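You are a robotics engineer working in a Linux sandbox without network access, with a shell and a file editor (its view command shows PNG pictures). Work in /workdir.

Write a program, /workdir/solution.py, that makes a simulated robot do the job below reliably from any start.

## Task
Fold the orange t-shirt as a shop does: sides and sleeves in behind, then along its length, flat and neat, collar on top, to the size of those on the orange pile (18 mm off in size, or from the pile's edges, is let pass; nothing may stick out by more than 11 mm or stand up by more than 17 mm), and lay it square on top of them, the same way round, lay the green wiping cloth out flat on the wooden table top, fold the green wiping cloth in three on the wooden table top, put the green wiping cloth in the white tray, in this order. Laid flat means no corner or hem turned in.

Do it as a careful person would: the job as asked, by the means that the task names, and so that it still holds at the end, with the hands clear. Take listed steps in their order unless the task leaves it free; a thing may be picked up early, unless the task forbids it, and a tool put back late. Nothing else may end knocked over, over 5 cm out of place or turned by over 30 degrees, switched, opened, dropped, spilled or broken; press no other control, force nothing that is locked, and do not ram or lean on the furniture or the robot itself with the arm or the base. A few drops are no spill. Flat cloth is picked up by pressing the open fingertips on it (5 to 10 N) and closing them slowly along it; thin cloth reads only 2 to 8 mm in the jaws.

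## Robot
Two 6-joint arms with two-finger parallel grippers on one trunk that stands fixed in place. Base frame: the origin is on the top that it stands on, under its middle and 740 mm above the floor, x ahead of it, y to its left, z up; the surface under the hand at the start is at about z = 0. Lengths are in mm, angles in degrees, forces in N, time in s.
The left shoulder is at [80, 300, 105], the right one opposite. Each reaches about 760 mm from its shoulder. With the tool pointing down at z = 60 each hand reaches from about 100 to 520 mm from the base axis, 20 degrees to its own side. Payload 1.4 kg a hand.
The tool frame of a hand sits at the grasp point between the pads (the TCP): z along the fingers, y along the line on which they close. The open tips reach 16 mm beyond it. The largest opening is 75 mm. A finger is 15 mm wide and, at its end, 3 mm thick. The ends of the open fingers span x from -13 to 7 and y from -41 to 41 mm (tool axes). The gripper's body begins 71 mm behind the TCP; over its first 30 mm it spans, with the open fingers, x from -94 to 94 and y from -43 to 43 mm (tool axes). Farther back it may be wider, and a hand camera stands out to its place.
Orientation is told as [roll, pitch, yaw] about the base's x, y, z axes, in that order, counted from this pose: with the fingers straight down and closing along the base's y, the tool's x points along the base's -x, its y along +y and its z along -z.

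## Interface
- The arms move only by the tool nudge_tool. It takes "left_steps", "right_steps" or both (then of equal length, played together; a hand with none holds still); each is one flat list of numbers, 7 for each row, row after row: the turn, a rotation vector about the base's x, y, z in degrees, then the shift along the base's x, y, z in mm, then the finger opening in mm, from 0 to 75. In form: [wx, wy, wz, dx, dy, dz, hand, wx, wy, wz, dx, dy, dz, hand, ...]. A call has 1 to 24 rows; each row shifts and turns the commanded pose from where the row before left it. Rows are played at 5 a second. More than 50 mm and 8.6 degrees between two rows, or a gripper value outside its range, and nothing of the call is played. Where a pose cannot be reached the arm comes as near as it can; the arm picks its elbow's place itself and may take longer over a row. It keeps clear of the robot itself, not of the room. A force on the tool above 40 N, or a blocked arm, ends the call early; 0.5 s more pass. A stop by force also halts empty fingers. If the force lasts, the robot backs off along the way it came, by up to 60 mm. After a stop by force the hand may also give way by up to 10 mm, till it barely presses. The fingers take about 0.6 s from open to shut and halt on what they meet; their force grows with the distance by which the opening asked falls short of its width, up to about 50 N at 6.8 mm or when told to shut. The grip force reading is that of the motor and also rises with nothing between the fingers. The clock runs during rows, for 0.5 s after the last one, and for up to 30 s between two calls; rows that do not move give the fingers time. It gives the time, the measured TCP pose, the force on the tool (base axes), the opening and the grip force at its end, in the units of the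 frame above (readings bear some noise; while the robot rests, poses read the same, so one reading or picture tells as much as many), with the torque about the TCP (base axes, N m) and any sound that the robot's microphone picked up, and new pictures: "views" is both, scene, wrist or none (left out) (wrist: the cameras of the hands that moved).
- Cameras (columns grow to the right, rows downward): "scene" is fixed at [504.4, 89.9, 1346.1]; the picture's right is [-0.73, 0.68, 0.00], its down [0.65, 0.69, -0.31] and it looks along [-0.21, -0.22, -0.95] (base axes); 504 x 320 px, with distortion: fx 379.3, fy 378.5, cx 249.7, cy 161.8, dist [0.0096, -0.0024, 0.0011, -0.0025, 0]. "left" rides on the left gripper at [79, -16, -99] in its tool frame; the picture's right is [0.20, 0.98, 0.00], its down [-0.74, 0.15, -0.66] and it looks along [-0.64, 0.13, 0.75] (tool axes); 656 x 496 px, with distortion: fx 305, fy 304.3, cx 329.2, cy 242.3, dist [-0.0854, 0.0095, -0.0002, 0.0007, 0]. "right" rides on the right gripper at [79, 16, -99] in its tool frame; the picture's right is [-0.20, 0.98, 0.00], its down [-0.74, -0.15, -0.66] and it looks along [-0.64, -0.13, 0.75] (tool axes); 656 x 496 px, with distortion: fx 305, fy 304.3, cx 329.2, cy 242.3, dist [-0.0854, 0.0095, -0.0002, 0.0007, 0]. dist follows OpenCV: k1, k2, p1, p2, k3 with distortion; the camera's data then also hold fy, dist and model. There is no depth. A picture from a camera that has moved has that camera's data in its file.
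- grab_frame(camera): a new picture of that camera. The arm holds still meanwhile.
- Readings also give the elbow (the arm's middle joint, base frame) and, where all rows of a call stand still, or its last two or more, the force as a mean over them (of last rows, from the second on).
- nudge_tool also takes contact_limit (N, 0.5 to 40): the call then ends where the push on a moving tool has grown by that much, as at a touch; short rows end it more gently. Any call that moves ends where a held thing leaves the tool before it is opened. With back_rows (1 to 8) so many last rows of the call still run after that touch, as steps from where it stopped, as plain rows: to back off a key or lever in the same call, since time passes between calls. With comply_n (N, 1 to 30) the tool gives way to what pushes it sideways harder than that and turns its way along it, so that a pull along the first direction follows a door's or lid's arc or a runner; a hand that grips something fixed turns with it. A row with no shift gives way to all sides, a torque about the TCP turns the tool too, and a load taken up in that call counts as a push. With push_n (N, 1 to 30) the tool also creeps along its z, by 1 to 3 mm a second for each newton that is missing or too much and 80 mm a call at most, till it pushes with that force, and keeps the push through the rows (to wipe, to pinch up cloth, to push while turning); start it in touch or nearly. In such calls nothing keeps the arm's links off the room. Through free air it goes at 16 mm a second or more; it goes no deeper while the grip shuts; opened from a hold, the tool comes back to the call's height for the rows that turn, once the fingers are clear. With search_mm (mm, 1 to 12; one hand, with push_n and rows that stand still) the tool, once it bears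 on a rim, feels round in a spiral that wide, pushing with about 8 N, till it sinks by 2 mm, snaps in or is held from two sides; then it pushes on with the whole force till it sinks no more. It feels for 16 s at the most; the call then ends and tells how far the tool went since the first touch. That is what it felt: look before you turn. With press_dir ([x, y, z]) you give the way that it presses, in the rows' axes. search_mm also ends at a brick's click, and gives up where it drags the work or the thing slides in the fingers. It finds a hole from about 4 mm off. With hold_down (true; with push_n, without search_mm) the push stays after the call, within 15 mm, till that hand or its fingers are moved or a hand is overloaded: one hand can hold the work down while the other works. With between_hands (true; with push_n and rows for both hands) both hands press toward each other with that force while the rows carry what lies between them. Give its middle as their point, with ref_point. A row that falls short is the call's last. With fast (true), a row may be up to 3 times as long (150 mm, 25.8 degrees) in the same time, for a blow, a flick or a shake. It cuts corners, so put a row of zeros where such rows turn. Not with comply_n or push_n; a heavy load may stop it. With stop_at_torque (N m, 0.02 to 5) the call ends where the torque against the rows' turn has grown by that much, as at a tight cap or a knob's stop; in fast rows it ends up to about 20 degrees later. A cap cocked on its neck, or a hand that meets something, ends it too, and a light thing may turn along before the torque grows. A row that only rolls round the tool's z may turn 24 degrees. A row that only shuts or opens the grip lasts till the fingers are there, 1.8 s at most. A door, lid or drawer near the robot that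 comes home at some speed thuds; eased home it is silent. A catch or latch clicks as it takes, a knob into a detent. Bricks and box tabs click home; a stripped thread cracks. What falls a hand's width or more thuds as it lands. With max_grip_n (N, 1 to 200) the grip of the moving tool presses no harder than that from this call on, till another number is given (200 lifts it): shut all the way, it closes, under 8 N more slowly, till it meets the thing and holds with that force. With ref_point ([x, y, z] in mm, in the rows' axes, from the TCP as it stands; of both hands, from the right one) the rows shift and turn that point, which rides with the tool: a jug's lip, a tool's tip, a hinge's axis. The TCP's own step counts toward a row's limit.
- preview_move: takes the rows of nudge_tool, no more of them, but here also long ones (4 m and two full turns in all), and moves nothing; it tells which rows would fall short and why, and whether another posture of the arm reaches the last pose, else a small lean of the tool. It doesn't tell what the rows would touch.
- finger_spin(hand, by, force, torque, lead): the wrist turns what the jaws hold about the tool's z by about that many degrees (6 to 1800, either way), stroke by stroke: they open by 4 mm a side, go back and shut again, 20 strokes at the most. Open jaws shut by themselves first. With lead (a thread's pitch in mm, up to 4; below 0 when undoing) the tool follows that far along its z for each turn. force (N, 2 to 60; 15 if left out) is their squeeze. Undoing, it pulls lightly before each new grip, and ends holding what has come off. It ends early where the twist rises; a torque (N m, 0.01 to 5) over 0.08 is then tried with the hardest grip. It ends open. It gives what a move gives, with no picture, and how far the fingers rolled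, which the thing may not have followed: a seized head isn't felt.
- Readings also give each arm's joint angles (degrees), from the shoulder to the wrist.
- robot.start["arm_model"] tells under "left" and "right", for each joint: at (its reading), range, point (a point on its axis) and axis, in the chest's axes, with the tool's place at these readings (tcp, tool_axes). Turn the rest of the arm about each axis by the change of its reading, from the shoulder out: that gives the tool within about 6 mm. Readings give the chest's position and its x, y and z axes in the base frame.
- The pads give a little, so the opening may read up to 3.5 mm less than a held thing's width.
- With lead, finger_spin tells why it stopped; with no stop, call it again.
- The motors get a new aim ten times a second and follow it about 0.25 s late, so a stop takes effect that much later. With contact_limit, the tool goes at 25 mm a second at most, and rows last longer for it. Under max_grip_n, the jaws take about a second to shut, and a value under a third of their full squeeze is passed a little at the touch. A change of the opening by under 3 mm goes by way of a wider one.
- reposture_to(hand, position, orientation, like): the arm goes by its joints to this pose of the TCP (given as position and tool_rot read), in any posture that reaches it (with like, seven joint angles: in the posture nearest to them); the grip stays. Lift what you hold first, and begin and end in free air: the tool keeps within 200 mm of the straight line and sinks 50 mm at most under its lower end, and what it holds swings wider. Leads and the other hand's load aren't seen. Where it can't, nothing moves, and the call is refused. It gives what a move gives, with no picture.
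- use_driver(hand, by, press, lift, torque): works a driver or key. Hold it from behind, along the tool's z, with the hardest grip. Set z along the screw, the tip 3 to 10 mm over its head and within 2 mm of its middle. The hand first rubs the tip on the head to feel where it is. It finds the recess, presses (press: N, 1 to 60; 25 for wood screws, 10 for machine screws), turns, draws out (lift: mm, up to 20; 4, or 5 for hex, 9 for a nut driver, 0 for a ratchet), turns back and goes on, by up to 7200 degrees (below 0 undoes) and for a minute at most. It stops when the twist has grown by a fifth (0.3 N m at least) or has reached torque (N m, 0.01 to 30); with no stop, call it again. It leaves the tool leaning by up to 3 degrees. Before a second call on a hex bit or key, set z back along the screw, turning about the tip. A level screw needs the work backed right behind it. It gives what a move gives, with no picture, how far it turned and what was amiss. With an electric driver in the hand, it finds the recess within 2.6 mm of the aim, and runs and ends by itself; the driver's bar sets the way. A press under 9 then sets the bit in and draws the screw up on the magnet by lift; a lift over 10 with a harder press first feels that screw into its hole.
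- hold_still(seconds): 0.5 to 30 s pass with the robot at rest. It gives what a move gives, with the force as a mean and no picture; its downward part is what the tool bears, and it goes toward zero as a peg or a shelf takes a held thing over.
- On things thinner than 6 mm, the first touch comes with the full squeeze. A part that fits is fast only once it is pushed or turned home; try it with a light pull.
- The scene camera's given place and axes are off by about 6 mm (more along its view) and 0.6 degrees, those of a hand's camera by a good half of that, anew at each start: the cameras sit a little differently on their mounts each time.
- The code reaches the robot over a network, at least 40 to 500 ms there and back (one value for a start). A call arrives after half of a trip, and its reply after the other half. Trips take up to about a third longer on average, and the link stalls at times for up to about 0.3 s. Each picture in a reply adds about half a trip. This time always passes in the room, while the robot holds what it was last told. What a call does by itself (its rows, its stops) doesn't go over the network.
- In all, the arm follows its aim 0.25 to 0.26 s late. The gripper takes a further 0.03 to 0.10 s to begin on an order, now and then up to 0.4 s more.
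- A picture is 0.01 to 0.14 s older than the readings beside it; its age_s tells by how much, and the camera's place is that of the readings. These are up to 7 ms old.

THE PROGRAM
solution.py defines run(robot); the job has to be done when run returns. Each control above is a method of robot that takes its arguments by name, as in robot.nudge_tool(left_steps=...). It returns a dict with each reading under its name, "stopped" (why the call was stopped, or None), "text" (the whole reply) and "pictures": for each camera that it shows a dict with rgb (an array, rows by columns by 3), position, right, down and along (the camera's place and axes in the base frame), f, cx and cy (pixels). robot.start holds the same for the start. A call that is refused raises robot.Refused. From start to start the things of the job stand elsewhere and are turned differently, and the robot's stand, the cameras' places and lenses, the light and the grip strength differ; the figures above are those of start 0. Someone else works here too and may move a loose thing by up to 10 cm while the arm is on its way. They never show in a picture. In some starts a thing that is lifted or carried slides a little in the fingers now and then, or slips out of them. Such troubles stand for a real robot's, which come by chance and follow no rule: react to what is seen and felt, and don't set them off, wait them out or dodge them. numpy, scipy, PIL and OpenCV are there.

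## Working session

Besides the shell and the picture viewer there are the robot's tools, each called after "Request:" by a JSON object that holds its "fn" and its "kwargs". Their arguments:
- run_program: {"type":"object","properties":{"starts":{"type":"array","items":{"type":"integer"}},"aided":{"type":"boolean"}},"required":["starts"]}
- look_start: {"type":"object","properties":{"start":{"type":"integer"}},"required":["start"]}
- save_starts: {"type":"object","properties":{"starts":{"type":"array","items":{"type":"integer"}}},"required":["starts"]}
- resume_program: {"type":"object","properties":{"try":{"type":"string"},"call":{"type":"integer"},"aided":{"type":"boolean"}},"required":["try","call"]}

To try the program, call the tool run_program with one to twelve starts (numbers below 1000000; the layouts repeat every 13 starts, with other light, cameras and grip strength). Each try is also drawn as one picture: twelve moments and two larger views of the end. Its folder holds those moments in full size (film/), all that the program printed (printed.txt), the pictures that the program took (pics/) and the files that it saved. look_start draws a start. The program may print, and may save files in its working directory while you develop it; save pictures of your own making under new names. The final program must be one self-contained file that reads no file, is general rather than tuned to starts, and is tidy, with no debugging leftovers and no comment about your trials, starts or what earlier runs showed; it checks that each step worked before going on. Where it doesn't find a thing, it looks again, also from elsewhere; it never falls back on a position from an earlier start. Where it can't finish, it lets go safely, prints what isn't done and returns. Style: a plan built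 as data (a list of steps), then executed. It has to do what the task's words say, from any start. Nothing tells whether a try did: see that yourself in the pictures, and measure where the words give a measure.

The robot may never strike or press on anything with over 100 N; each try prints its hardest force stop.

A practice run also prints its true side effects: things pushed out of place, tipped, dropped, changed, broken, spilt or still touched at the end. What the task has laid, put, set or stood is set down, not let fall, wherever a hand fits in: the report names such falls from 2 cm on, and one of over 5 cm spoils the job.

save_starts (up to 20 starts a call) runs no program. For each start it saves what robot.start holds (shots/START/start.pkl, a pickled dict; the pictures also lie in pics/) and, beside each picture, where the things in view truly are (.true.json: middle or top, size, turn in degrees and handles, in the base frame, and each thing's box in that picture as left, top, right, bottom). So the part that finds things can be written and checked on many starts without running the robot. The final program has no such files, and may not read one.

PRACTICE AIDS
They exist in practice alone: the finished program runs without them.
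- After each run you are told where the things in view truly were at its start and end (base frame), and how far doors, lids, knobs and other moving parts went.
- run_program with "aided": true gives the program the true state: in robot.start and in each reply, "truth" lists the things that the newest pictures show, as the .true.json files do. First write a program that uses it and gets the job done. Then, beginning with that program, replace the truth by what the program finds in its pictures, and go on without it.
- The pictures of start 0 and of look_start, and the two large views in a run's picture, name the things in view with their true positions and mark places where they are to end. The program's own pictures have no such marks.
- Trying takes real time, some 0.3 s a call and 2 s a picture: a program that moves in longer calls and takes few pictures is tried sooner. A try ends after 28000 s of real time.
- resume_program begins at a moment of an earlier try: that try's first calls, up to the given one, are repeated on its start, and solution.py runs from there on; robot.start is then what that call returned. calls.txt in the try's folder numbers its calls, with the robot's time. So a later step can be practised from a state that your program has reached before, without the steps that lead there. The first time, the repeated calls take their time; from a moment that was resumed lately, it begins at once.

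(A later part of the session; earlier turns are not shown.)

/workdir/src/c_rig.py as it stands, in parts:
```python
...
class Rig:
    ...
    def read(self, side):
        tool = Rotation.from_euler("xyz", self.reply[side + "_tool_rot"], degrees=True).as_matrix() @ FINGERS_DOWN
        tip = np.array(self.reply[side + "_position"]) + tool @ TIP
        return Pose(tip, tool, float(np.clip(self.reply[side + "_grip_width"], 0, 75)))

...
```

```bash
cd /workdir; python3 - <<'E'
from PIL import Image
import json
d='runs/042_start121/pics/'
fs=['002_scene','004_right','013_right','030_right']
W=Image.new('RGB',(1312,992))
for i,f in enumerate(fs):
    im=Image.open(d+f+'.png'); 
    if 'scene' in f: im=im.crop((100,40,360,300)).resize((496,496),Image.LANCZOS)
    W.paste(im,((i%2)*656,(i//2)*496))
    print(f,open(d+f+'.json').read()[:600].replace('\n',''))
W.save('v/a.png')
E
ls runs/042_start121; cat src/c_rig.py; ls tools; cat tools/final.sh
```

```text
002_scene {"position": [323.9, 100.7, 1363.9], "right": [-0.9687, 0.2484, 0.0], "down": [0.2429, 0.9471, -0.2096], "along": [-0.0521, -0.203, -0.9778], "f": 278.6, "cx": 249.7, "cy": 161.8, "fy": 278.1, "dist": [0.0096, -0.0024, 0.0011, -0.0025, 0], "model": "radial", "age_s": 0.053}
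004_right {"position": [365.6, 29.7, 137.6], "right": [0.4035, 0.915, 0.0127], "down": [0.4865, -0.2262, 0.8438], "along": [0.775, -0.3343, -0.5364], "f": 305.0, "cx": 329.2, "cy": 242.3, "fy": 304.3, "dist": [-0.0854, 0.0095, -0.0002, 0.0007, 0], "model": "radial", "age_s": 0.057}
013_right {"position": [366.4, 32.4, 140.3], "right": [0.4084, 0.9123, 0.0284], "down": [0.4901, -0.2455, 0.8363], "along": [0.7701, -0.3276, -0.5474], "f": 305.0, "cx": 329.2, "cy": 242.3, "fy": 304.3, "dist": [-0.0854, 0.0095, -0.0002, 0.0007, 0], "model": "radial", "age_s": 0.039}
030_right {"position": [364.3, 24.5, 147.5], "right": [0.4106, 0.9115, 0.024], "down": [0.5152, -0.2536, 0.8187], "along": [0.7523, -0.3237, -0.5737], "f": 305.0, "cx": 329.2, "cy": 242.3, "fy": 304.3, "dist": [-0.0854, 0.0095, -0.0002, 0.0007, 0], "model": "radial", "age_s": 0.044}
calls.txt
film
film.png
pics
printed.txt
solution.py


# ------------------------------------------------------------------ motion

HULL = np.array([(x, y, z) for x in (-94, -44, 6) for y in (-48, 0, 48) for z in (-71, -101)]
                + [(x, y, z) for x in (60, 96) for y in (-36, 0, 36) for z in (-82, -120)], float)
WALL_Y = 425.0


class Pose:
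    def __init__(self, tip, tool, opening=None):
        self.tip, self.tool, self.opening = np.array(tip, float), np.array(tool, float), opening

    @property
    def tcp(self):
        return self.tip - self.tool @ TIP

    @property
    def hull(self):
        """Points on the gripper's body and camera."""
        return self.tcp + HULL @ self.tool.T

    def shifted(self, by, opening=None):
        return Pose(self.tip + by, self.tool, self.opening if opening is None else opening)

    def toward(self, other, share):
        spin = Rotation.from_rotvec(turn_between(self.tool, other.tool) * share, degrees=True).as_matrix()
        return Pose(self.tip + (other.tip - self.tip) * share, spin @ self.tool,
                    self.opening + (other.opening - self.opening) * share)


class Offsets:
    """How far the scene camera's map lies from each hand's readings, learnt from the hand cameras.

    A Gaussian process: both hands share the scene camera's error, and each adds its own.
    """

    MIDDLE = np.array([400.0, -200.0])

    def __init__(self):
        self.samples = []

    def add(self, side, xy, shift):
        self.samples.append((side, np.array(xy), np.array(shift)))

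    def covariance(self, side_a, a, side_b, b):
        linear = 0.018 ** 2 * ((a - self.MIDDLE) @ (b - self.MIDDLE))
        own = 5 ** 2 + linear + 3 ** 2 * math.exp(-np.sum((a - b) ** 2) / (2 * 150 ** 2))
        return 12 ** 2 + linear + (side_a == side_b) * own

    def at(self, side, xy):
        """The shift from reading to map there, and how unsure it is."""
        if not self.samples:
            return np.zeros(2), 18.0
        xy = np.array(xy[:2], float)
        known = np.array([[self.covariance(*a[:2], *b[:2]) for b in self.samples] for a in self.samples])
        link = np.array([self.covariance(side, xy, *a[:2]) for a in self.samples])
        weights = np.linalg.solve(known + 9 * np.eye(len(link)), link)
        doubt = max(self.covariance(side, xy, side, xy) - weights @ link, 0)
        return weights @ np.array([a[2] for a in self.samples]), math.sqrt(doubt + 25)

    def to_arm(self, side, xy):
        return np.array(xy[:2]) - self.at(side, xy)[0]


PARKED = {"left": 0.0, "right": -85.0}
PARKED_AHEAD = {"left": 0.0, "right": 35.0}
PARKED_RIGHT = {"left": -70.0, "right": -85.0}
LOOKOUTS = (("left", (400, 200)), ("right", (420, -230)), ("right", (230, -540)))


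class Rig:
    """Both arms: keeps the commanded poses and turns paths into rows."""

    def __init__(self, robot):
        self.robot, self.reply = robot, dict(robot.start)
        self.arms = {side: Arm(side, robot.start) for side in SIDES}
        self.aim = {side: self.read(side) for side in SIDES}
        self.adrift = set()
        self.offsets = Offsets()
        self.obstacles = {}
        self.scene = None
        self.mounts, self.touches = {side: [] for side in SIDES}, {side: [] for side in SIDES}
        self.sag = {"left": (3.0, 10.0), "right": (2.0, 2.0)}
        for side in SIDES:
            if side not in robot.start["pictures"]: continue  #dev
            self.calibrate(side, Picture(robot.start["pictures"][side]))

    def read(self, side):
        tool = Rotation.from_euler("xyz", self.reply[side + "_tool_rot"], degrees=True).as_matrix() @ FINGERS_DOWN
        tip = np.array(self.reply[side + "_position"]) + tool @ TIP
        return Pose(tip, tool, float(np.clip(self.reply[side + "_grip_width"], 0, 75)))

    def feasible(self, side, pose):
        """The nearest pose that the arm reaches; by the wall, the wrist leans away from it."""
        for lean in range(0, 41, 4):
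            near = Pose(*self.arms[side].nearest(pose.tip, turn([1, 0, 0], lean) @ pose.tool), pose.opening)
            if near.tip[1] < 250 or max(self.skeleton(side, near)[:, 1].max() + 30, near.hull[:, 1].max()) < WALL_Y:
                break
        return near

    def rows_along(self, paths, speed, grip_speed):
        """One pose a row for each hand; the hands pass their waypoints together."""
        def between(starts, goals, shift, spin, opening):
            count = max(max(np.linalg.norm(goal.tcp - starts[side].tcp) / shift, abs(goal.opening - starts[side].opening) / opening,
                            np.linalg.norm(turn_between(starts[side].tool, goal.tool)) / spin, 1) for side, goal in goals.items())
            count = math.ceil(count - 1e-6)
            return [{side: starts[side].toward(goal, (n + 1) / count) for side, goal in goals.items()} for n in range(count)]

        last = {side: self.aim[side] for side in paths}
        rows = [last]
        for k in range(max(map(len, paths.values()))):
            goals = {side: path[min(k, len(path) - 1)] for side, path in paths.items()}
            goals = {side: Pose(goal.tip, goal.tool, last[side].opening if goal.opening is None else goal.opening)
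                     for side, goal in goals.items()}
            for row in between(last, goals, min(speed / 5, 120), np.clip(speed / 25, 8, 20), grip_speed / 5):
                reached = {side: self.feasible(side, pose) for side, pose in row.items()}
                rows += between(rows[-1], reached, 145, 25, 80)
            last = goals
        return {side: [row[side] for row in rows[1:]] for side in paths}

    def move(self, paths, speed=200.0, grip_speed=150.0, **options):
        """Plays the waypoints of one hand or both. Tells why it stopped early, else None."""
        rows, self.scene = self.rows_along(paths, speed, grip_speed), None
        count = len(next(iter(rows.values())))
        for first in range(0, count, 24):
            steps = {}
            for side in rows:
                poses = [self.aim[side]] + rows[side][first:first + 24]
                steps[side + "_steps"] = [[*turn_between(a.tool, b.tool), *(b.tcp - a.tcp), min(max(b.opening, 0), 75)]
                                          for a, b in zip(poses, poses[1:])]
                self.aim[side] = poses[-1]
            table = np.vstack(list(steps.values()))
            extra = dict(options)
            if np.linalg.norm(table[:, :3], axis=1).max() > 8.5 or np.linalg.norm(table[:, 3:6], axis=1).max() > 49.5:
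                extra["fast"] = True
            self.reply = self.robot.nudge_tool(**{k: [float(v) for row in t for v in row] for k, t in steps.items()}, **extra)
            short = [line for line in self.reply["text"].splitlines() if "out of reach" in line]
            if self.reply["stopped"] or short:
                for side in rows:
                    here = self.read(side)
                    self.aim[side] = Pose(here.tip, here.tool, self.aim[side].opening)
                self.adrift |= set(rows)
                return self.reply["stopped"] or short[0]
        return None

    def pose(self, side, xy, z, heading=None, opening=None, lean=0.0, roll=0.0):
        """A pose with the fingers as steep as the arm allows, but leaning by at least `lean`."""
        arm, tip = self.arms[side], at_height(xy, z)
        heading = arm.outward(tip) if heading is None else heading
        return Pose(tip, tool_axes(heading, arm.easy_lean(tip, heading, roll, lean), roll), opening)

    def headroom(self, side, pose):
        """How far the gripper's body and camera are above the table and the obstacles, which are blocks with their heights."""
        hull = pose.hull
        xy, floor = hull[:, :2] + self.offsets.at(side, pose.tip)[0], np.zeros(len(hull))
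        for block, top in self.obstacles.items():
            gap = (np.abs(block.frame.local(xy)) - [block.length / 2, block.width / 2]).max(axis=1)
            floor = np.maximum(floor, top - 2.5 * np.maximum(gap - 6, 0))
        return (hull[:, 2] - floor).min()

    def tilted(self, side, xy, z, tool, opening=None):
        """A pose with the given axes, tilted as far as its reach demands and raised as far as obstacles do."""
        tip = at_height(xy, z)
        for share in (0.7, 1.0):
            pose = Pose(tip, self.arms[side].eased(tip, tool), opening)
            tip = tip + share * max(18 - self.headroom(side, pose), 0) * UP
        return Pose(tip, pose.tool, opening)

    def stretch(self, side, xy):
        return (np.linalg.norm(np.asarray(xy)[:2] - self.arms[side].base[:2]) / 600) ** 3

    def contact(self, side, xy):
        """What the tip's height reads when it touches the table; the arm sags as it stretches."""
        return self.sag[side][0] + self.sag[side][1] * self.stretch(side, xy)

    def touched(self, side):
        """Learns an arm's sag from the height that it reads while it presses on the table."""
        tip, rows = self.read(side).tip, self.touches[side]
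        if not rows:
            rows += [(1.3, 0, 1.3 * self.sag[side][0]), (0, 0.35, 0.35 * self.sag[side][1])]
        expected = self.contact(side, tip)
        rows.append((1, self.stretch(side, tip), np.clip(tip[2], expected - 12, expected + 10)))
        self.sag[side] = np.linalg.lstsq(np.array(rows)[:, :2], np.array(rows)[:, 2], rcond=None)[0]

    def droop(self, pose):
        """How a leaning hand hangs in the play of its joints, unseen by the readings: a turn in the tool's axes."""
        pull = np.cross(pose.tool[:, 2], -UP)
        return pose.tool.T @ unit(pull) * 3.5 * math.tanh(np.linalg.norm(pull) / 0.25)

    def pressing(self, side, pose, newtons, sideways=(0, 0)):
        return Pose(*self.arms[side].pushing(pose.tip, pose.tool, at_height(sideways, -newtons)), pose.opening)

    def by_joints(self, side, start, goal, count):
        """Waypoints from one pose to another, straight in the joints, which keeps them within reach."""
        arm = self.arms[side]
        q0, q1 = arm.solve(start.tip, start.tool)[0], arm.solve(goal.tip, goal.tool)[0]
        return [Pose(*arm.frames(q0 + (q1 - q0) * (k + 1) / count)[2:], goal.opening) for k in range(count)]

    def travel(self, goals, descent=0.0):
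        """Free moves from poses above the work to others; they end with a slow `descent`."""
        count, highs = 1, {side: self.feasible(side, goal.shifted(descent * UP)) if descent else goal for side, goal in goals.items()}
        for side, high in highs.items():
            arm, start = self.arms[side], self.aim[side]
            swing = np.abs(arm.solve(high.tip, high.tool)[0] - arm.solve(start.tip, start.tool)[0]).max()
            count = max(count, math.ceil(np.linalg.norm(high.tip - start.tip) / 80), math.ceil(swing / 16))
        paths = {side: self.by_joints(side, self.aim[side], high, count) for side, high in highs.items()}
        if descent:
            paths = {side: path + self.by_joints(side, path[-1], goals[side], 2) for side, path in paths.items()}
        return self.move(paths, speed=600, grip_speed=400)

    def park(self, headings=PARKED):
        """Draws the arms back from the table's middle, out of the scene camera's way."""
        goals = {side: self.pose(side, self.arms[side].base[:2] + 200 * along(heading), 200) for side, heading in headings.items()}
        goals = {side: goal for side, goal in goals.items() if np.linalg.norm(goal.tip - self.aim[side].tip) > 1}
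        if goals:
            self.travel(goals)
        for side in self.adrift & set(goals):
            goal = goals[side]
            joints = np.insert(self.arms[side].solve(goal.tip, goal.tool)[0], 2, 0.0)
            angles = Rotation.from_matrix(goal.tool @ FINGERS_DOWN).as_euler("xyz", degrees=True)
            self.reply = self.robot.reposture_to(hand=side, position=goal.tcp.tolist(), orientation=angles.tolist(),
                                                 like=joints.tolist())
            self.aim[side] = Pose(goal.tip, goal.tool, self.aim[side].opening)
            self.adrift.discard(side)

    def skeleton(self, side, pose):
        """Points along an arm's middle line, and across its gripper's body and camera."""
        arm = self.arms[side]
        joints, axes, _, _ = arm.frames(arm.solve(pose.tip, pose.tool)[0])
        motor = joints[4] - 45 * axes[4] * arm.mirror[1, 1]
        chain = [*joints[1:5], motor, joints[4], pose.tip - 70 * pose.tool[:, 2]]
        chain += [pose.tcp + pose.tool @ corner for corner in ((55, 0, -100), (-22, 0, -95))]
        return np.vstack([np.linspace(a, b, 6) for a, b in zip(chain, chain[1:])])

    def can_take(self, poses):
        """Whether both hands reach these poses, with room between the arms."""
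        reached = all(np.linalg.norm(self.feasible(side, pose).tip - pose.tip) < 2 for side, pose in poses.items())
        return reached and spatial.distance.cdist(*(self.skeleton(side, pose) for side, pose in poses.items())).min() > 135

    def calibrate(self, side, picture):
        """Corrects a hand camera's place by what its pictures so far show of the open fingers."""
        hand, errors = self.read(side), self.mounts[side]
        error = picture.mount_error(hand) if hand.opening > 20 and len(errors) < 9 else None
        if error is not None:
            errors.append(error)
        if errors:
            picture.position = picture.position + hand.tool @ np.median(errors, axis=0)

    def look(self, name):
        """A camera's picture; that of the scene is kept till an arm moves."""
        if name == "scene" and self.scene:
            return self.scene
        picture = Picture(self.robot.grab_frame(camera=name)["pictures"][name])
        if name in SIDES:
            self.calibrate(name, picture)
            picture.hide_gripper(self.read(name))
        else:
            self.scene = picture
            for side in SIDES:
                picture.hide_arm(self.skeleton(side, self.read(side)))
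            report(self, picture)  #dev
        return picture

    def views(self, parking):
        """Pictures of the table: from the scene camera with the arms here and there, then from the hands held high."""
        for headings in [parking] + [other for other in (PARKED, PARKED_AHEAD, PARKED_RIGHT) if other is not parking]:
            self.park(headings)
            yield self.look("scene")
        for side, xy in LOOKOUTS:
            self.park()
            self.travel({side: self.pose(side, xy, 300, lean=30)})
            yield self.look(side)
build.sh
col.py
crops.py
final.sh
flex.py
fv.py
grips.py
keep.py
lays.py
lib.py
miss.py
mk.sh
mock.py
mont.py
phase.py
pick.py
pinches.py
reach.py
seq.py
sum.sh
t1.py
t2.py
t3.py
t4.py
t5.py
t6.py
t7.py
t8.py
t9.py
timing.py
tops.py
txt.py
var.sh
wr.py
#!/bin/bash
cd /workdir/src; cat a_kin.py b_cam.py c_rig.py d_see.py e_hand.py f_shirt.py g_green.py h_plan.py | grep -v '#dev$' > ../solution.py
python3 -m py_compile ../solution.py && echo built; rm -rf ../__pycache__; date
```

View /workdir/v/a.png

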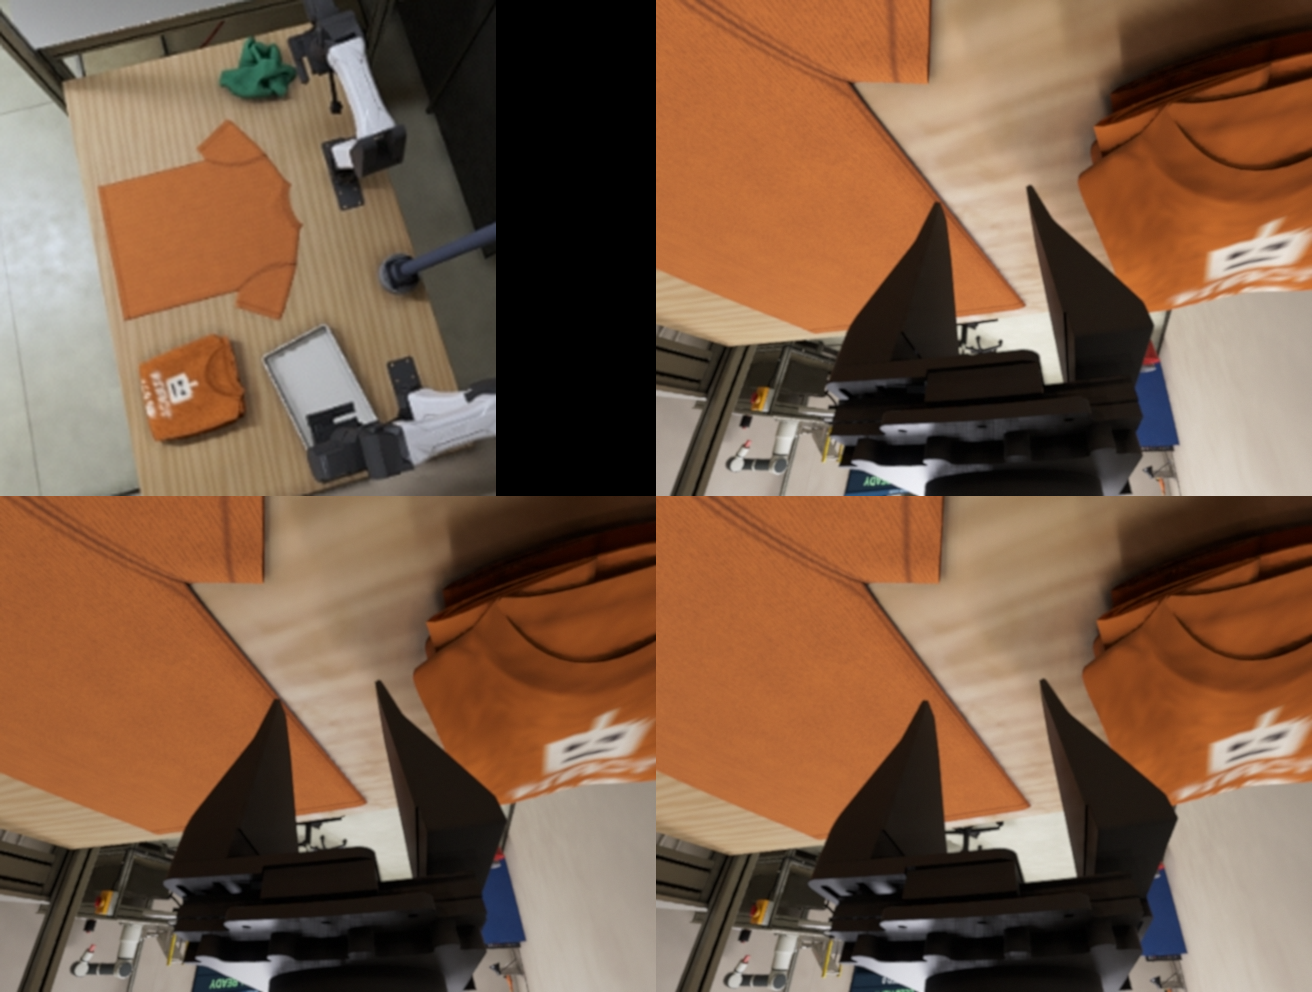

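```bash
cd /workdir; cat src/g_green.py; tail -60 runs/042_start119/printed.txt
```

```text
# --------------------------------------------------------- the green cloth

CLOTH_LONG, CLOTH_SHORT = 378.0, 247.0
CLOTH_AREA = CLOTH_LONG * CLOTH_SHORT
WHOLE_CORNER = 14.5
TRAY_OUTLINE = ((90, 155), (-90, 155))
TRAY_RIM = 25.0
SAFE_BITE, LAYING_BITE, FOLDING_BITE = 30.0, 21.0, 16.0
THIN = Touch(outside=10, thickness=2, scoop=8, force=7, lead=1.5, least=1.4)
THIRDS = Touch(outside=12, thickness=4.5, scoop=14, force=6, lead=2.5, least=2.0)


class Tip:
    """A convex point of an outline, and the heading in which it points."""

    def __init__(self, patch, xy, normal=None):
        behind = patch.points[np.linalg.norm(patch.points - xy, axis=1) < 55].mean(axis=0)
        self.xy, self.normal = xy, heading_of(xy - behind) if normal is None else normal


def tips_of(patch):
    """The tips of an outline with their angles."""
    ring = ndimage.gaussian_filter1d(patch.outline, 1.2, axis=0, mode="wrap")
    back, ahead = np.roll(ring, 10, axis=0) - ring, np.roll(ring, -10, axis=0) - ring
    cosines = (back * ahead).sum(axis=1) / np.linalg.norm(back, axis=1) / np.linalg.norm(ahead, axis=1)
    angles = np.where(patch.distance(ring + (back + ahead) / 2) < 0, np.degrees(np.arccos(np.clip(cosines, -1, 1))), 180)
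    sharpest = (angles < 145) & (angles == ndimage.minimum_filter1d(angles, 25, mode="wrap"))
    return [(Tip(patch, xy), angle) for xy, angle in zip(ring[sharpest], angles[sharpest])]


def hem_across(picture, cloth, start, heading):
    """How clearly a thin dark line runs over the cloth, from near `start` and about along `heading`."""
    shade, best = np.log(cv2.GaussianBlur(picture.rgb[..., 1].astype(np.float32), (0, 0), 0.6) + 6), 0.0
    local = np.stack(np.meshgrid(np.arange(18, 110, 2.0), np.arange(-20, 21, 1.5)), axis=-1)
    for swing in range(-20, 21, 2):
        xy = (start + local @ Frame(start, heading + swing).axes).reshape(-1, 2)
        pixels = picture.project(np.column_stack([xy, np.full(len(xy), CLOTH_Z)]))
        strips = ndimage.uniform_filter1d(ndimage.map_coordinates(shade, pixels.T[::-1], order=1).reshape(local.shape[:2]), 7, axis=1)
        inside = cloth.distance(xy).reshape(strips.shape) < -5
        dips = (np.minimum(strips[:-8], strips[8:]) - strips[4:-4]) * (inside[:-8] & inside[8:])
        best = max(best, np.percentile(dips, 40, axis=1).max())
    return best


def green_in(picture):
    found = picture.patches("green", CLOTH_Z, 4000)
    return found[0] if found else None


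def choose_mat(rig, pile):
    """Where the green cloth is laid out: in reach of both hands, slanting to the left as far as the pile leaves room for the left one."""
    heading = np.interp(rig.offsets.to_arm("left", pile.pose)[1], (90, 160), (3, 12))
    middle = [285, -278] + 165 * along(heading)
    return Frame(middle + np.mean([rig.offsets.at(side, middle)[0] for side in SIDES], axis=0), heading)


def find_green(rig, job):
    """Looks at the green cloth with the right arm swung away from it."""
    def parking():
        return PARKED_AHEAD if job.green_at is None or job.green_at[1] < -470 else PARKED

    job.mat = job.mat or choose_mat(rig, job.pile)
    for _ in range(2):
        used = parking()
        cloth = seek(rig, green_in, "the green cloth", used)
        job.green_at = cloth.centre
        if parking() is used:
            break
    return cloth


def tip_grips(rig, side, cloth, tip, layers=1, line=None, least_lean=0, margin=SAFE_BITE):
    """The pinches on a tip that the arm can make, as (cost, grip, the arm's skeleton), cheapest first.

    `line` is the heading from the right hand to the left one; pinches that close across it are preferred.
    """
    arm, found = rig.arms[side], []
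    radial, touch = arm.outward(tip.xy), THIN._replace(thickness=THIN.thickness + 1.5 * (layers - 1))
    if side == "left" and np.linalg.norm(tip.xy - rig.arms["right"].base[:2]) < 150:
        return found
    for heading in radial + np.arange(-110.0, 111, 10):
        skew = wrap(heading + 90 - tip.normal, 180)
        grip = TipGrip(cloth, tip.xy, tip.normal, tip.normal + skew, heading, touch, margin)
        if grip.edge is None:
            break
        grip.least_lean = least_lean
        jaws = rig.offsets.to_arm(side, grip.jaws)
        if np.linalg.norm(jaws - arm.base[:2]) < 140 + 50 * max(math.cos(math.radians(heading - radial)), 0):
            continue
        (lean, _), room = pinching_tilt(rig, side, grip)
        if room > 5:
            cost = 0.6 * abs(skew) if line is None else 0.3 * abs(skew) + 0.6 * min(abs(wrap(heading - line - 180)), 110)
            cost += 0.7 * lean + 0.6 * max(abs(skew) - 50, 0) + 0.05 * abs(heading - radial)
            found.append((cost, grip, rig.skeleton(side, Pose(at_height(jaws, 20), tool_axes(heading, lean)))))
    return sorted(found, key=lambda choice: choice[0])


def pair_grips(choices):
    """The cheapest of both hands' choices that keep the arms apart; None if there are none."""
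    for left, right in sorted(((a, b) for a in choices["left"] for b in choices["right"]), key=lambda pair: pair[0][0] + pair[1][0]):
        if spatial.distance.cdist(left[2], right[2]).min() > 121:
            return {"left": left[1], "right": right[1]}
    return None


def end_corners(cloth, heading, way=1):
    """Each hand's corner at the near end or, with way -1, at the far one."""
    normals = {side: heading + sign * (90 + 45 * way) for side, sign in HANDED.items()}
    return {side: Tip(cloth, cloth.outermost(normal), normal) for side, normal in normals.items()}


def bluntness(cloth, heading):
    """How much cloth lies just behind its outermost point toward a heading; a whole corner gives 1."""
    reach = cloth.points @ along(heading)
    return np.count_nonzero(reach > reach.max() - 25) * cloth.grid.cell ** 2 / 920


def edge_grips(rig, cloth, tips, margin):
    """A pinch on each hand's tip; None if the arms cannot make them."""
    line = heading_of(tips["left"].xy - tips["right"].xy)
    return pair_grips({side: tip_grips(rig, side, cloth, tip, 1 + (bluntness(cloth, tip.normal) > 1.6), line, margin=margin)
                       for side, tip in tips.items()})


class Pair:
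    """Both hands, holding the ends of an edge that they turn square to `heading`, if one is given.

    They lean forward, and inward by the angle `inward` from that. The hands in `across` turn till they stand at the angle given
    there to that heading, or half a turn from it; the others keep their angle to the edge.
    """

    def __init__(self, rig, grips, inward, across, heading=None):
        self.starts = {side: rig.aim[side] for side in SIDES}
        left, right = (self.starts[side].tip[:2] for side in SIDES)
        self.rig, self.inward, self.heading = rig, inward, heading_of(left - right) - 90 if heading is None else heading
        self.centre, self.width = (left + right) / 2, np.linalg.norm(left - right)
        self.slant, self.turns = wrap(heading_of(left - right) - 90 - self.heading), {}
        for side, grip in grips.items():
            radial, relative = rig.arms[side].outward(self.starts[side].tip), wrap(grip.heading - self.heading - self.slant)
            first, angle = radial + wrap(grip.heading - radial), across.get(side, relative)
            spins = [wrap(angle + half - relative) - self.slant for half in (0, 180)[:1 + (side in across)]]
            self.turns[side] = first, min(spins, key=lambda spin: abs(spin + self.slant) + 2 * max(abs(first + spin + 25 * (side == "left")) - 96, 0))
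        log("lay", "slant", round(self.slant), "width", round(self.width), {s: np.round(t) for s, t in self.turns.items()})  #dev

    def poses(self, centre, z, width, pitch, share=1.0):
        """The hands' poses when they have made that share of their turn."""
        frame, goals = Frame(centre, self.heading + self.slant * (1 - share)), {}
        for side, sign in HANDED.items():
            xy, arm, (heading, spin) = frame.place(0, sign * width / 2), self.rig.arms[side], self.turns[side]
            heading = np.clip(heading + spin * share, arm.outward(xy) - 102, arm.outward(xy) + 102)
            room = max(np.linalg.norm(xy - arm.base[:2]) - 130, 0) / 3.5
            toward = frame.heading - self.inward * sign
            if self.inward < 30 and side == "left":
                room = max(xy[0] - 190, 35) / 2.5
            elif self.inward < 30:
                toward = min(toward, arm.outward(xy) + 28)
            goal = Pose(at_height(xy, z), pitched(tool_axes(heading), toward, min(pitch, room)), 0)
            goals[side] = self.rig.tilted(side, xy, z, self.starts[side].toward(goal, min(1.8 * share, 1)).tool, 0)
        return goals

    def follow(self, rows, speed):
        carry(self.rig, {side: [row[side] for row in rows] for side in SIDES}, speed=speed)


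def lay_by_two(rig, mat, grips, way, across):
    """Lifts the cloth between both hands, draws it taut and lays it along the mat: away from the robot or, with way -1, toward it.

    A wide hold is laid at a slant, which keeps the left arm off its near corners.
    Gives the width of the hold.
    """
    pair = Pair(rig, grips, 20 if way > 0 else 35, dict.fromkeys(across, -90), mat.heading)
    width, pitch = np.clip(pair.width - 12, min(pair.width + 6, 175), 385), 38 if way > 0 else 35
    log("way", way, "across", list(across))  #dev

    def course(width):
        """How far the cloth hangs down from hands that far apart; where they hang it up, and where they begin and end to lay it."""
        wide = np.clip((width - 250) / 40, 0, 1)
        depth = CLOTH_LONG + (CLOTH_SHORT - CLOTH_LONG) * wide - 22
        far = Frame(mat.place(depth - 158 + 25 * wide, 110 + 25 * wide), mat.heading + 13 * wide)
        stations = (45 - depth, -depth - 65 + 25 * wide, 10 * wide - 10) if way > 0 else (45 - depth, 33, -depth - 22)
        return depth, *(rig.offsets.to_arm("right", far.place(u, -width / 2)) for u in stations)

    depth, aloft, _, _ = course(width)
    pair.follow([pair.poses(pair.centre + (aloft - pair.centre) * ease(t), 25 + depth * min(1, 1.4 * t) ** 0.8, width, pitch * t, ease(t))
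                 for t in np.linspace(0, 1, 9)[1:]], 320)
    for _ in range(12):
        width += 16
        pair.follow([pair.poses(course(width)[1], depth + 25, width, pitch)], 150)
        reached = np.linalg.norm(rig.read("left").tip - rig.read("right").tip)
        log("taut", round(width), round(reached))  #dev
        if width - reached > 19 or reached > 370:
            break
    width = min(width, reached + 8)
    depth, aloft, first, last = course(width)
    pair.heading = heading_of(way * (last - first))
    for _ in range(5):
        if not rig.can_take(pair.poses(first, depth + 25, width, pitch)):
            first = first + 10 * unit(last - first)
            log("station moved")  #dev
    pair.follow([pair.poses(aloft, depth + 25, width - 8, pitch)] * 2 + [pair.poses(first, depth + 25, width, pitch)] * 2, 320)
    heights = np.interp(np.linspace(0, 1, 11), (0, 0.3, 1), (depth + 20, depth - 45, 12 + rig.contact("left", last)))
    pair.follow([pair.poses(first + (last - first) * t, z, width, pitch) for t, z in zip(np.linspace(0, 1, 11), heights)], 260)
    grips["left"].heading = sum(pair.turns["left"])
    return width


def free_corner(picture, cloth, held, other):
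    """The corner to take next, of a cloth that was laid from a wide hold at these two points.

    Laid from a diagonal, it lies doubled and shows two tips. Only the upper one opens it; its hem runs on over the lower layer.
    """
    line, spread = Frame(held, heading_of(other - held)), cloth.area / CLOTH_AREA
    check(spread > 0.3, "the green cloth is twisted")
    if spread > (0.61 if np.linalg.norm(other - held) > 350 else 0.54):
        return Tip(cloth, cloth.outermost(line.heading - 135), line.heading - 135)
    bays = [bay for bay in cloth.bays() if bay[0] > 12 and line.local(bay[2])[:, 1].max() < -70]
    if not bays:
        xy = cloth.outermost(line.heading - 90)
        check(line.local(xy)[1] < -90, "the green cloth shows no free corner")
        return Tip(cloth, xy)
    _, notch, tips = max(bays, key=lambda bay: bay[0])
    log("hems", [(line.local(xy).round().tolist(), round(1000 * hem_across(picture, cloth, notch, heading_of(notch - xy)))) for xy in tips])  #dev
    return Tip(cloth, max(tips, key=lambda xy: hem_across(picture, cloth, notch, heading_of(notch - xy)) - 2e-5 * line.local(xy)[0]))


def next_corner(rig, mat, by_tail):
    """The right hand lets go of a wide hold and takes a free corner next to that in the left hand, leaning as far as it must.

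    Gives its grip; None if the left hand holds the cloth by its tail, and so pleats it that it cannot open.
    """
    held, other = (rig.read(side).tip[:2] + rig.offsets.at(side, rig.read(side).tip)[0] for side in SIDES)
    let_go(rig, {"right": mat.heading - 50}, 24, 25)
    rig.park({"right": PARKED["right"]})
    carry(rig, {"left": [rig.tilted("left", rig.aim["left"].tip[:2], rig.aim["left"].tip[2], tool_axes(-35), 0)]})
    picture = rig.look("scene")
    cloth = green_in(picture)
    check(cloth is not None, "the green cloth is not in sight")
    log("next", held, round(cloth.area / CLOTH_AREA, 2), other)  #dev
    if by_tail and 0.64 < cloth.area / CLOTH_AREA < 0.87:
        return None
    tip = free_corner(picture, cloth, held, other)
    for lean in (0, 15, 24, 33):
        grips = pair_grips({"left": [(0, None, rig.skeleton("left", rig.aim["left"]))],
                            "right": tip_grips(rig, "right", cloth, tip, 1, heading_of(held - tip.xy), lean)})
        if grips:
            log("took", tip.xy.round().tolist(), lean)  #dev
            pinch(rig, cloth, {"right": grips["right"]}, False)
            return grips["right"]
    raise Setback("the green cloth's free corner is out of reach")


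def lay_out(rig, mat, grips, way, across):
    """Lays the cloth from both grips, and again from the next corner as long as the hold is a wide one.

    Laid away from the robot, the held hem hooks back; the opening fingers sweep it on forward.
    """
    by_tail = not across
    for again in (True, True, True, False):
        if lay_by_two(rig, mat, grips, way, across) < 275 or not again:
            break
        grips["right"], way, across = next_corner(rig, mat, by_tail), 1, ["right"]
        if grips["right"] is None:
            return let_go(rig, {"left": mat.heading + 50}, 24, 25)
    aside, sweep = (10, 52) if way > 0 else (150, 25)
    let_go(rig, {side: mat.heading + sign * aside for side, sign in HANDED.items()}, 24, sweep)


def trail(rig, grip):
    """The right hand hangs the cloth from its grip and trails it over the table. Gives the cloth, its tail end and their length."""
    length = math.hypot(CLOTH_LONG, CLOTH_SHORT)
    first, last = np.array([325.0, 20.0]), np.array([285.0, -560.0])
    carry(rig, {"right": [rig.pose("right", grip.pose.tip[:2], 120, grip.heading, 0)]}, speed=300)
    stop = rig.travel({"right": rig.pose("right", (grip.pose.tip[:2] + [420, -220]) / 2, length - 60, None, 0)})
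< truncated lines 276-287 >
...end - head)


def take_middle(rig, side, cloth, tray):
    """Takes a cloth where it is farthest from its own edges and from the tray's rim."""
    from_rim = np.abs((np.abs(tray.frame.local(cloth.points)) - [tray.length / 2, tray.width / 2]).max(axis=1)) if tray else 999
    middle = cloth.points[np.argmax(np.minimum(-cloth.distance(cloth.points), from_rim - 35))]
    heading = rig.arms[side].outward(middle)
    grip = MiddleGrip(middle + 22 * along(heading + 90), heading + 90, 44, heading, THIN)
    pinch(rig, cloth, {side: grip}, False)
    return grip


def take_heap(rig, cloth):
    """The right hand takes the sharpest tip of a heap, or else its middle."""
    choices = [(angle - 0.25 * np.linalg.norm(tip.xy - cloth.centre) + 0.1 * cost, grip) for tip, angle in tips_of(cloth)
               if tip.xy[1] > -700 for cost, grip, _ in tip_grips(rig, "right", cloth, tip, 3)[:1]]
    if choices:
        grip = min(choices, key=lambda choice: choice[0])[1]
        close_on(rig, cloth, {"right": grip}, False)
        if rig.read("right").opening > THIN.least:
            return grip
        let_go(rig, {"right": grip.normal}, 22, 8)
    return take_middle(rig, "right", cloth, None)


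def open_up(rig, job, cloth):
    """Lays a heap out from two opposite corners, so that it shows its other two.

    The tail of the trailed cloth is a corner; trailed from there, its tail is the opposite corner.
    """
    grip = take_heap(rig, cloth)
    for enough in (385, 360, 330, 0):
        kite, tail, length = trail(rig, grip)
        side = "left" if length > enough and tip_grips(rig, "left", kite, tail, 2) else "right"
        options = tip_grips(rig, side, kite, tail, 2)
        check(options, "the green cloth's tail is out of reach")
        if side == "right":
            let_go(rig, {"right": -90})
            grip = options[0][1]
        pinch(rig, kite, {side: options[0][1]}, False)
        if side == "left":
            return lay_out(rig, job.mat, {"left": options[0][1], "right": grip}, 1, [])
    raise Setback("the left hand cannot reach the green cloth's tail")


def corner_gaps(cloth, frame, length, width):
    """How far the worse corner is turned in at the near end (1) and at the far one (-1)."""
    return {way: max(max(cloth.distance(frame.place(-way * length / 2, sign * width / 2))[0],
                         25 * bluntness(cloth, frame.heading + sign * (90 + 45 * way)) - 21) for sign in HANDED.values()) for way in (1, -1)}


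def laying_way(job, cloth, corners, span):
    """Away from the robot (1), which drags the free corners out whole; or toward it (-1), which lets the held ones drop whole."""
    spread, misfit = cloth.area / CLOTH_AREA, abs(span - CLOTH_SHORT + 9)
    if spread > 0.95:
        gaps = corner_gaps(cloth, *box_frame(cloth, job.mat.heading))
        return -1 if gaps[-1] < WHOLE_CORNER and gaps[1] < WHOLE_CORNER + 6 and job.lays[-2:] != [-1, -1] else 1
    whole = misfit < 18 and max(bluntness(cloth, tip.normal) for tip in corners.values()) < 1.44
    usable = spread > 0.85 and misfit < 36 and job.lays[-2:] == [1, 1]
    return -1 if spread > 0.75 and (whole or usable) and job.lays[-1:] != [-1] else 1


def lay_flat(rig, job):
    """Hangs the cloth from its near corners and draws it out on the mat; one that does not come flat that way is opened up anew."""
    job.efforts += 1
    cloth = find_green(rig, job)
    if cloth.centre[1] > -20:
        take_middle(rig, "left", cloth, job.tray)
        return put_down(rig)
    spread, corners = cloth.area / CLOTH_AREA, end_corners(cloth, job.mat.heading)
    span = np.linalg.norm(corners["left"].xy - corners["right"].xy)
    opening = spread > min(0.42 + 0.12 * len(job.lays), 0.8) and span > 120 and len(job.lays) < 10
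    grips = opening and edge_grips(rig, cloth, corners, LAYING_BITE if spread > 0.75 else SAFE_BITE)
    log("green", cloth.centre, round(spread, 2), [t.xy.round().tolist() for t in corners.values()], round(span), job.lays, bool(grips))  #dev
    job.green_at = job.mat.origin
    if not grips:
        job.lays = []
        return open_up(rig, job, cloth)
    job.lays.append(laying_way(job, cloth, corners, span))
    pinch(rig, cloth, grips, False)
    lay_out(rig, job.mat, grips, job.lays[-1], SIDES)


def lies_as_oblong(rig, job, share, slack=30, corner_gap=38):
    """The cloth's frame if it lies along the mat with whole corners, its full width and a share of its length; else None."""
    cloth = find_green(rig, job)
    frame, length, width = box_frame(cloth, job.mat.heading)
    flaws = (abs(length * CLOTH_SHORT / width - CLOTH_LONG * share) + 3, abs(width - CLOTH_SHORT), 250 * (1 - cloth.area / length / width))
    log("oblong", round(share, 2), slack, corner_gap, job.mat.local(frame.origin), round(frame.heading), round(length), round(width), np.array(flaws), {k: round(v) for k, v in corner_gaps(cloth, frame, length, width).items()})  #dev
    return frame if max(flaws) < slack and max(corner_gaps(cloth, frame, length, width).values()) < corner_gap else None


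def lies_spread(rig, job, slack=26, corner_gap=38):
    """Whether the cloth lies open on the mat, where both hands can fold it."""
    frame = lies_as_oblong(rig, job, 1, slack, corner_gap)
    return (frame is not None and abs(frame.heading - job.mat.heading) < 8 + slack
            and np.all(np.abs(job.mat.local(frame.origin) - [-15, 15]) < np.array([30, 43]) + slack))


def lies_flat(rig, job):
    """Whether the cloth lies spread with its hems and corners out. As the tries run low, a little more is let pass."""
    slack, gap = (np.interp(job.efforts, (15, 20, 26), limits) for limits in ((13, 16, 20), (WHOLE_CORNER, 21, 34)))
    return lies_spread(rig, job, slack, gap)


def lies_folded(rig, job, share):
    return lies_as_oblong(rig, job, share) is not None


def folded_in_reach(rig, job, share):
    """Whether the left hand reaches the folded cloth's far end, and the right hand its near end."""
    frame = lies_as_oblong(rig, job, share)
    if frame is None:
        return False
    left, right = (np.linalg.norm(frame.place(sign * (share * CLOTH_LONG / 2 - 35), 100 * sign) - rig.arms[side].base[:2]) for side, sign in HANDED.items())
    log("reach", round(left), round(right))  #dev
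    return left < 592 and right > 186


def fold_over(rig, job, way, share):
    """Both hands turn a share of the cloth's length over: its near end away from the robot or, with way -1, its far end toward it."""
    cloth = find_green(rig, job)
    frame, length, _ = box_frame(cloth, job.mat.heading)
    grips = edge_grips(rig, cloth, end_corners(cloth, frame.heading, way), FOLDING_BITE)
    check(grips, "the green cloth's corners are out of reach")
    pinch(rig, cloth, grips, False)
    inward, pitch = (180, 0) if way > 0 else (45, 24)
    landing = rig.offsets.to_arm("left", frame.place(way * ((2 * share - 0.5) * length - 36), 105))
    angle = min((-90, -60, -45, -30), key=lambda angle: round(rig.tilted("left", landing, 20, tool_axes(frame.heading + angle)).tip[2]))
    pair = Pair(rig, grips, inward, {"left": angle, "right": -90})
    radii = {side: (share - 0.5) * length - way * frame.local(grip.jaws)[0] - 5 for side, grip in grips.items()}
    radius, ahead = np.mean(list(radii.values())), way * frame.axes[0]
    log("radii", {s: round(r) for s, r in radii.items()})  #dev

    def poses(t):
        centre = pair.centre + 2 * radius * ease(t) * ahead
        z = 8 + 7 * t + 0.85 * radius * math.sin(math.pi * t)
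        return {side: pose.shifted(at_height(2 * (radii[side] - radius) * ease(t) * ahead, rig.contact(side, pose.tip)))
                for side, pose in pair.poses(centre, z, pair.width + 8 * min(3 * t, 1), pitch * t, ease(t)).items()}

    pair.follow([poses(t) for t in np.linspace(0, 1, 11)[1:]], 150)
    settle(rig, poses(1), frame.heading, True)
    let_go(rig, {side: heading_of(ahead) + 10 * way * sign for side, sign in HANDED.items()}, 22, 45)


def draw_near(rig, job):
    """Presses on the folded cloth and tows it to the near end of the mat, along a line through its middle so that it does not turn."""
    frame, length, width = box_frame(find_green(rig, job), job.mat.heading)
    way = job.mat.place(length / 2 - 224, 42) - frame.origin
    start = frame.origin + way / (np.abs(frame.axes @ way) / [length / 2 - 28, width / 2 - 30]).max()
    slide(rig, "right", [(start + way * t, frame.heading) for t in np.linspace(0, 1, 7)], 150)


def find_tray(rig):
    """The tray, and the pictures in which it was seen; the left arm may hide a part of it in each."""
    tray, xy, pictures = Block("white", TRAY_OUTLINE, 0.0, TRAY_RIM), TABLE.points(), []
    within = (xy[..., 0] > 90) & (xy[..., 1] < 440) & (np.linalg.norm(xy - rig.arms["left"].base[:2], axis=2) < 600)

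    def tray_in(picture):
        pictures.append(picture)
        white = np.any([seen.mapped((seen.score["white"] > 0) & (seen.bright > 80), 20) for seen in pictures], axis=0)
        filled = picture.mapped(picture.score["green"] > 0, 20) & (xy[..., 1] > 90)
        wood = np.any([seen.mapped(seen.wood, 20) for seen in pictures], axis=0) & ~white
        if len(pictures) < 2 or tray.search((white + 0.5 * (filled & ~white)) * within, wood, np.arange(-44, 45, 4)) < 0.35:
            return None
        align(tray, [Sighting(seen, "white") for seen in pictures])
        return tray

    return seek(rig, tray_in, "the tray", PARKED_RIGHT), pictures


def into_tray(rig, job):
    """Both hands lift the folded cloth by its near corners and draw it out in the tray."""
    job.tray, cloth = find_tray(rig)[0], find_green(rig, job)
    frame, length, _ = box_frame(cloth, job.mat.heading)
    berth = Berth(job.tray, 4.0, TRAY_RIM + 4, (-9, -2))
    berth.survey(rig, 60, {"right": -117})
    grips = {side: CornerGrip(cloth, frame, -length / 2, side, 40, 28, THIRDS) for side in SIDES}
    pinch(rig, cloth, grips, False)
    hand_over(rig, grips, frame, length, berth, 0, {"left": tool_axes(0, -20), "right": tool_axes(0)})
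    let_go(rig, {side: job.tray.frame.heading + 90 * sign for side, sign in HANDED.items()}, 22, 8)


def is_in_tray(rig, job):
    """Whether the green cloth lies wholly inside the tray's rim, about as large as when it was folded."""
    if job.tray is None:
        return False
    tray, pictures = find_tray(rig)
    seen = [cloth for cloth in map(green_in, pictures) if cloth is not None]
    check(seen, "the green cloth is not in sight")
    beyond = max((np.abs(tray.frame.local(cloth.outline)) - [tray.length / 2, tray.width / 2]).max() for cloth in seen)
    log("beyond the tray", round(beyond), tray.pose, [round(3 * cloth.area / CLOTH_AREA, 2) for cloth in seen])  #dev
    return beyond < 8 and max(cloth.area for cloth in seen) < 0.45 * CLOTH_AREA
At 244 s: fold the green cloth's near third in
At 274 s: bring the green cloth's far end within reach
At 283 s: fold the green cloth's far third in
  setback: the cloth is not where it was seen
At 291 s: fold the green cloth's far third in
  setback: the cloth is not where it was seen
At 299 s: fold the green cloth's far third in
  setback: the cloth is not where it was seen
At 306 s: fold the green cloth's far third in
  setback: the cloth is not where it was seen
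At 314 s: fold the green cloth's far third in
  setback: the cloth is not where it was seen
At 322 s: lay the green cloth out flat
At 351 s: lay the green cloth out flat
At 379 s: lay the green cloth out flat
  setback: right hand out of reach, approached as far as the arm can: row 1 (row 1: the arm would meet the other arm; short by 17.0 mm and 2.0 degrees)
At 410 s: lay the green cloth out flat
At 450 s: lay the green cloth out flat
At 489 s: lay the green cloth out flat
  setback: right hand out of reach, approached as far as the arm can: row 1 (row 1: the arm would meet the other arm; short by 13.0 mm and 2.0 degrees)
At 521 s: lay the green cloth out flat
At 552 s: lay the green cloth out flat
  setback: right hand out of reach, approached as far as the arm can: row 1 (row 1: the arm would meet the other arm; short by 14.0 mm and 7.0 degrees)
At 573 s: lay the green cloth out flat
  setback: right hand out of reach, approached as far as the arm can: row 1 (row 1: the arm would meet the other arm; short by 18.0 mm and 6.0 degrees)
At 594 s: lay the green cloth out flat
  setback: right hand out of reach, approached as far as the arm can: row 1 (row 1: the arm would meet the other arm; short by 19.0 mm and 5.0 degrees)
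At 617 s: lay the green cloth out flat
At 709 s: lay the green cloth out flat
At 788 s: lay the green cloth out flat
At 825 s: lay the green cloth out flat
At 864 s: lay the green cloth out flat
At 969 s: lay the green cloth out flat
  setback: right hand out of reach, approached as far as the arm can: row 1 (row 1: the arm would meet the other arm; short by 14.0 mm and 6.0 degrees)
At 990 s: lay the green cloth out flat
  setback: right hand out of reach, approached as far as the arm can: row 1 (row 1: the arm would meet the other arm; short by 20.0 mm and 7.0 degrees)
At 1013 s: lay the green cloth out flat
  setback: right hand out of reach, approached as far as the arm can: row 1 (row 1: the arm would meet the other arm; short by 12.0 mm and 5.0 degrees)
At 1035 s: lay the green cloth out flat
  setback: right hand out of reach, approached as far as the arm can: row 1 (row 1: the arm would meet the other arm; short by 15.0 mm and 5.0 degrees)
At 1057 s: lay the green cloth out flat
  setback: right hand out of reach, approached as far as the arm can: row 1 (row 1: the arm would meet the other arm; short by 11.0 mm and 5.0 degrees)
At 1078 s: lay the green cloth out flat
  setback: right hand out of reach, approached as far as the arm can: row 1 (row 1: the arm would meet the other arm; short by 14.0 mm and 6.0 degrees)
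At 1099 s: lay the green cloth out flat
  setback: right hand out of reach, approached as far as the arm can: row 1 (row 1: the arm would meet the other arm; short by 12.0 mm and 5.0 degrees)
At 1120 s: lay the green cloth out flat
  setback: right hand out of reach, approached as far as the arm can: row 1 (row 1: the arm would meet the other arm; short by 8.0 mm and 4.0 degrees)
At 1141 s: lay the green cloth out flat
  setback: right hand out of reach, approached as far as the arm can: row 1 (row 1: the arm would meet the other arm; short by 25.0 mm and 6.0 degrees)
At 1164 s: lay the green cloth out flat
  setback: right hand out of reach, approached as far as the arm can: row 1 (row 1: the arm would meet the other arm; short by 17.0 mm and 6.0 degrees)
At 1186 s: lay the green cloth out flat
At 1313 s: fold the green cloth's near third in
At 1332 s: bring the green cloth's far end within reach
At 1340 s: fold the green cloth's far third in
  setback: the cloth is not where it was seen
At 1348 s: fold the green cloth's far third in
At 1377 s: put the green cloth in the tray
All steps are done.
```

Request:
{"fn": "save_starts", "kwargs": {"starts": [121]}}

```text
shots/121: start.pkl, pics/000_scene.true.json, pics/000_right.true.json, pics/000_left.true.json
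```

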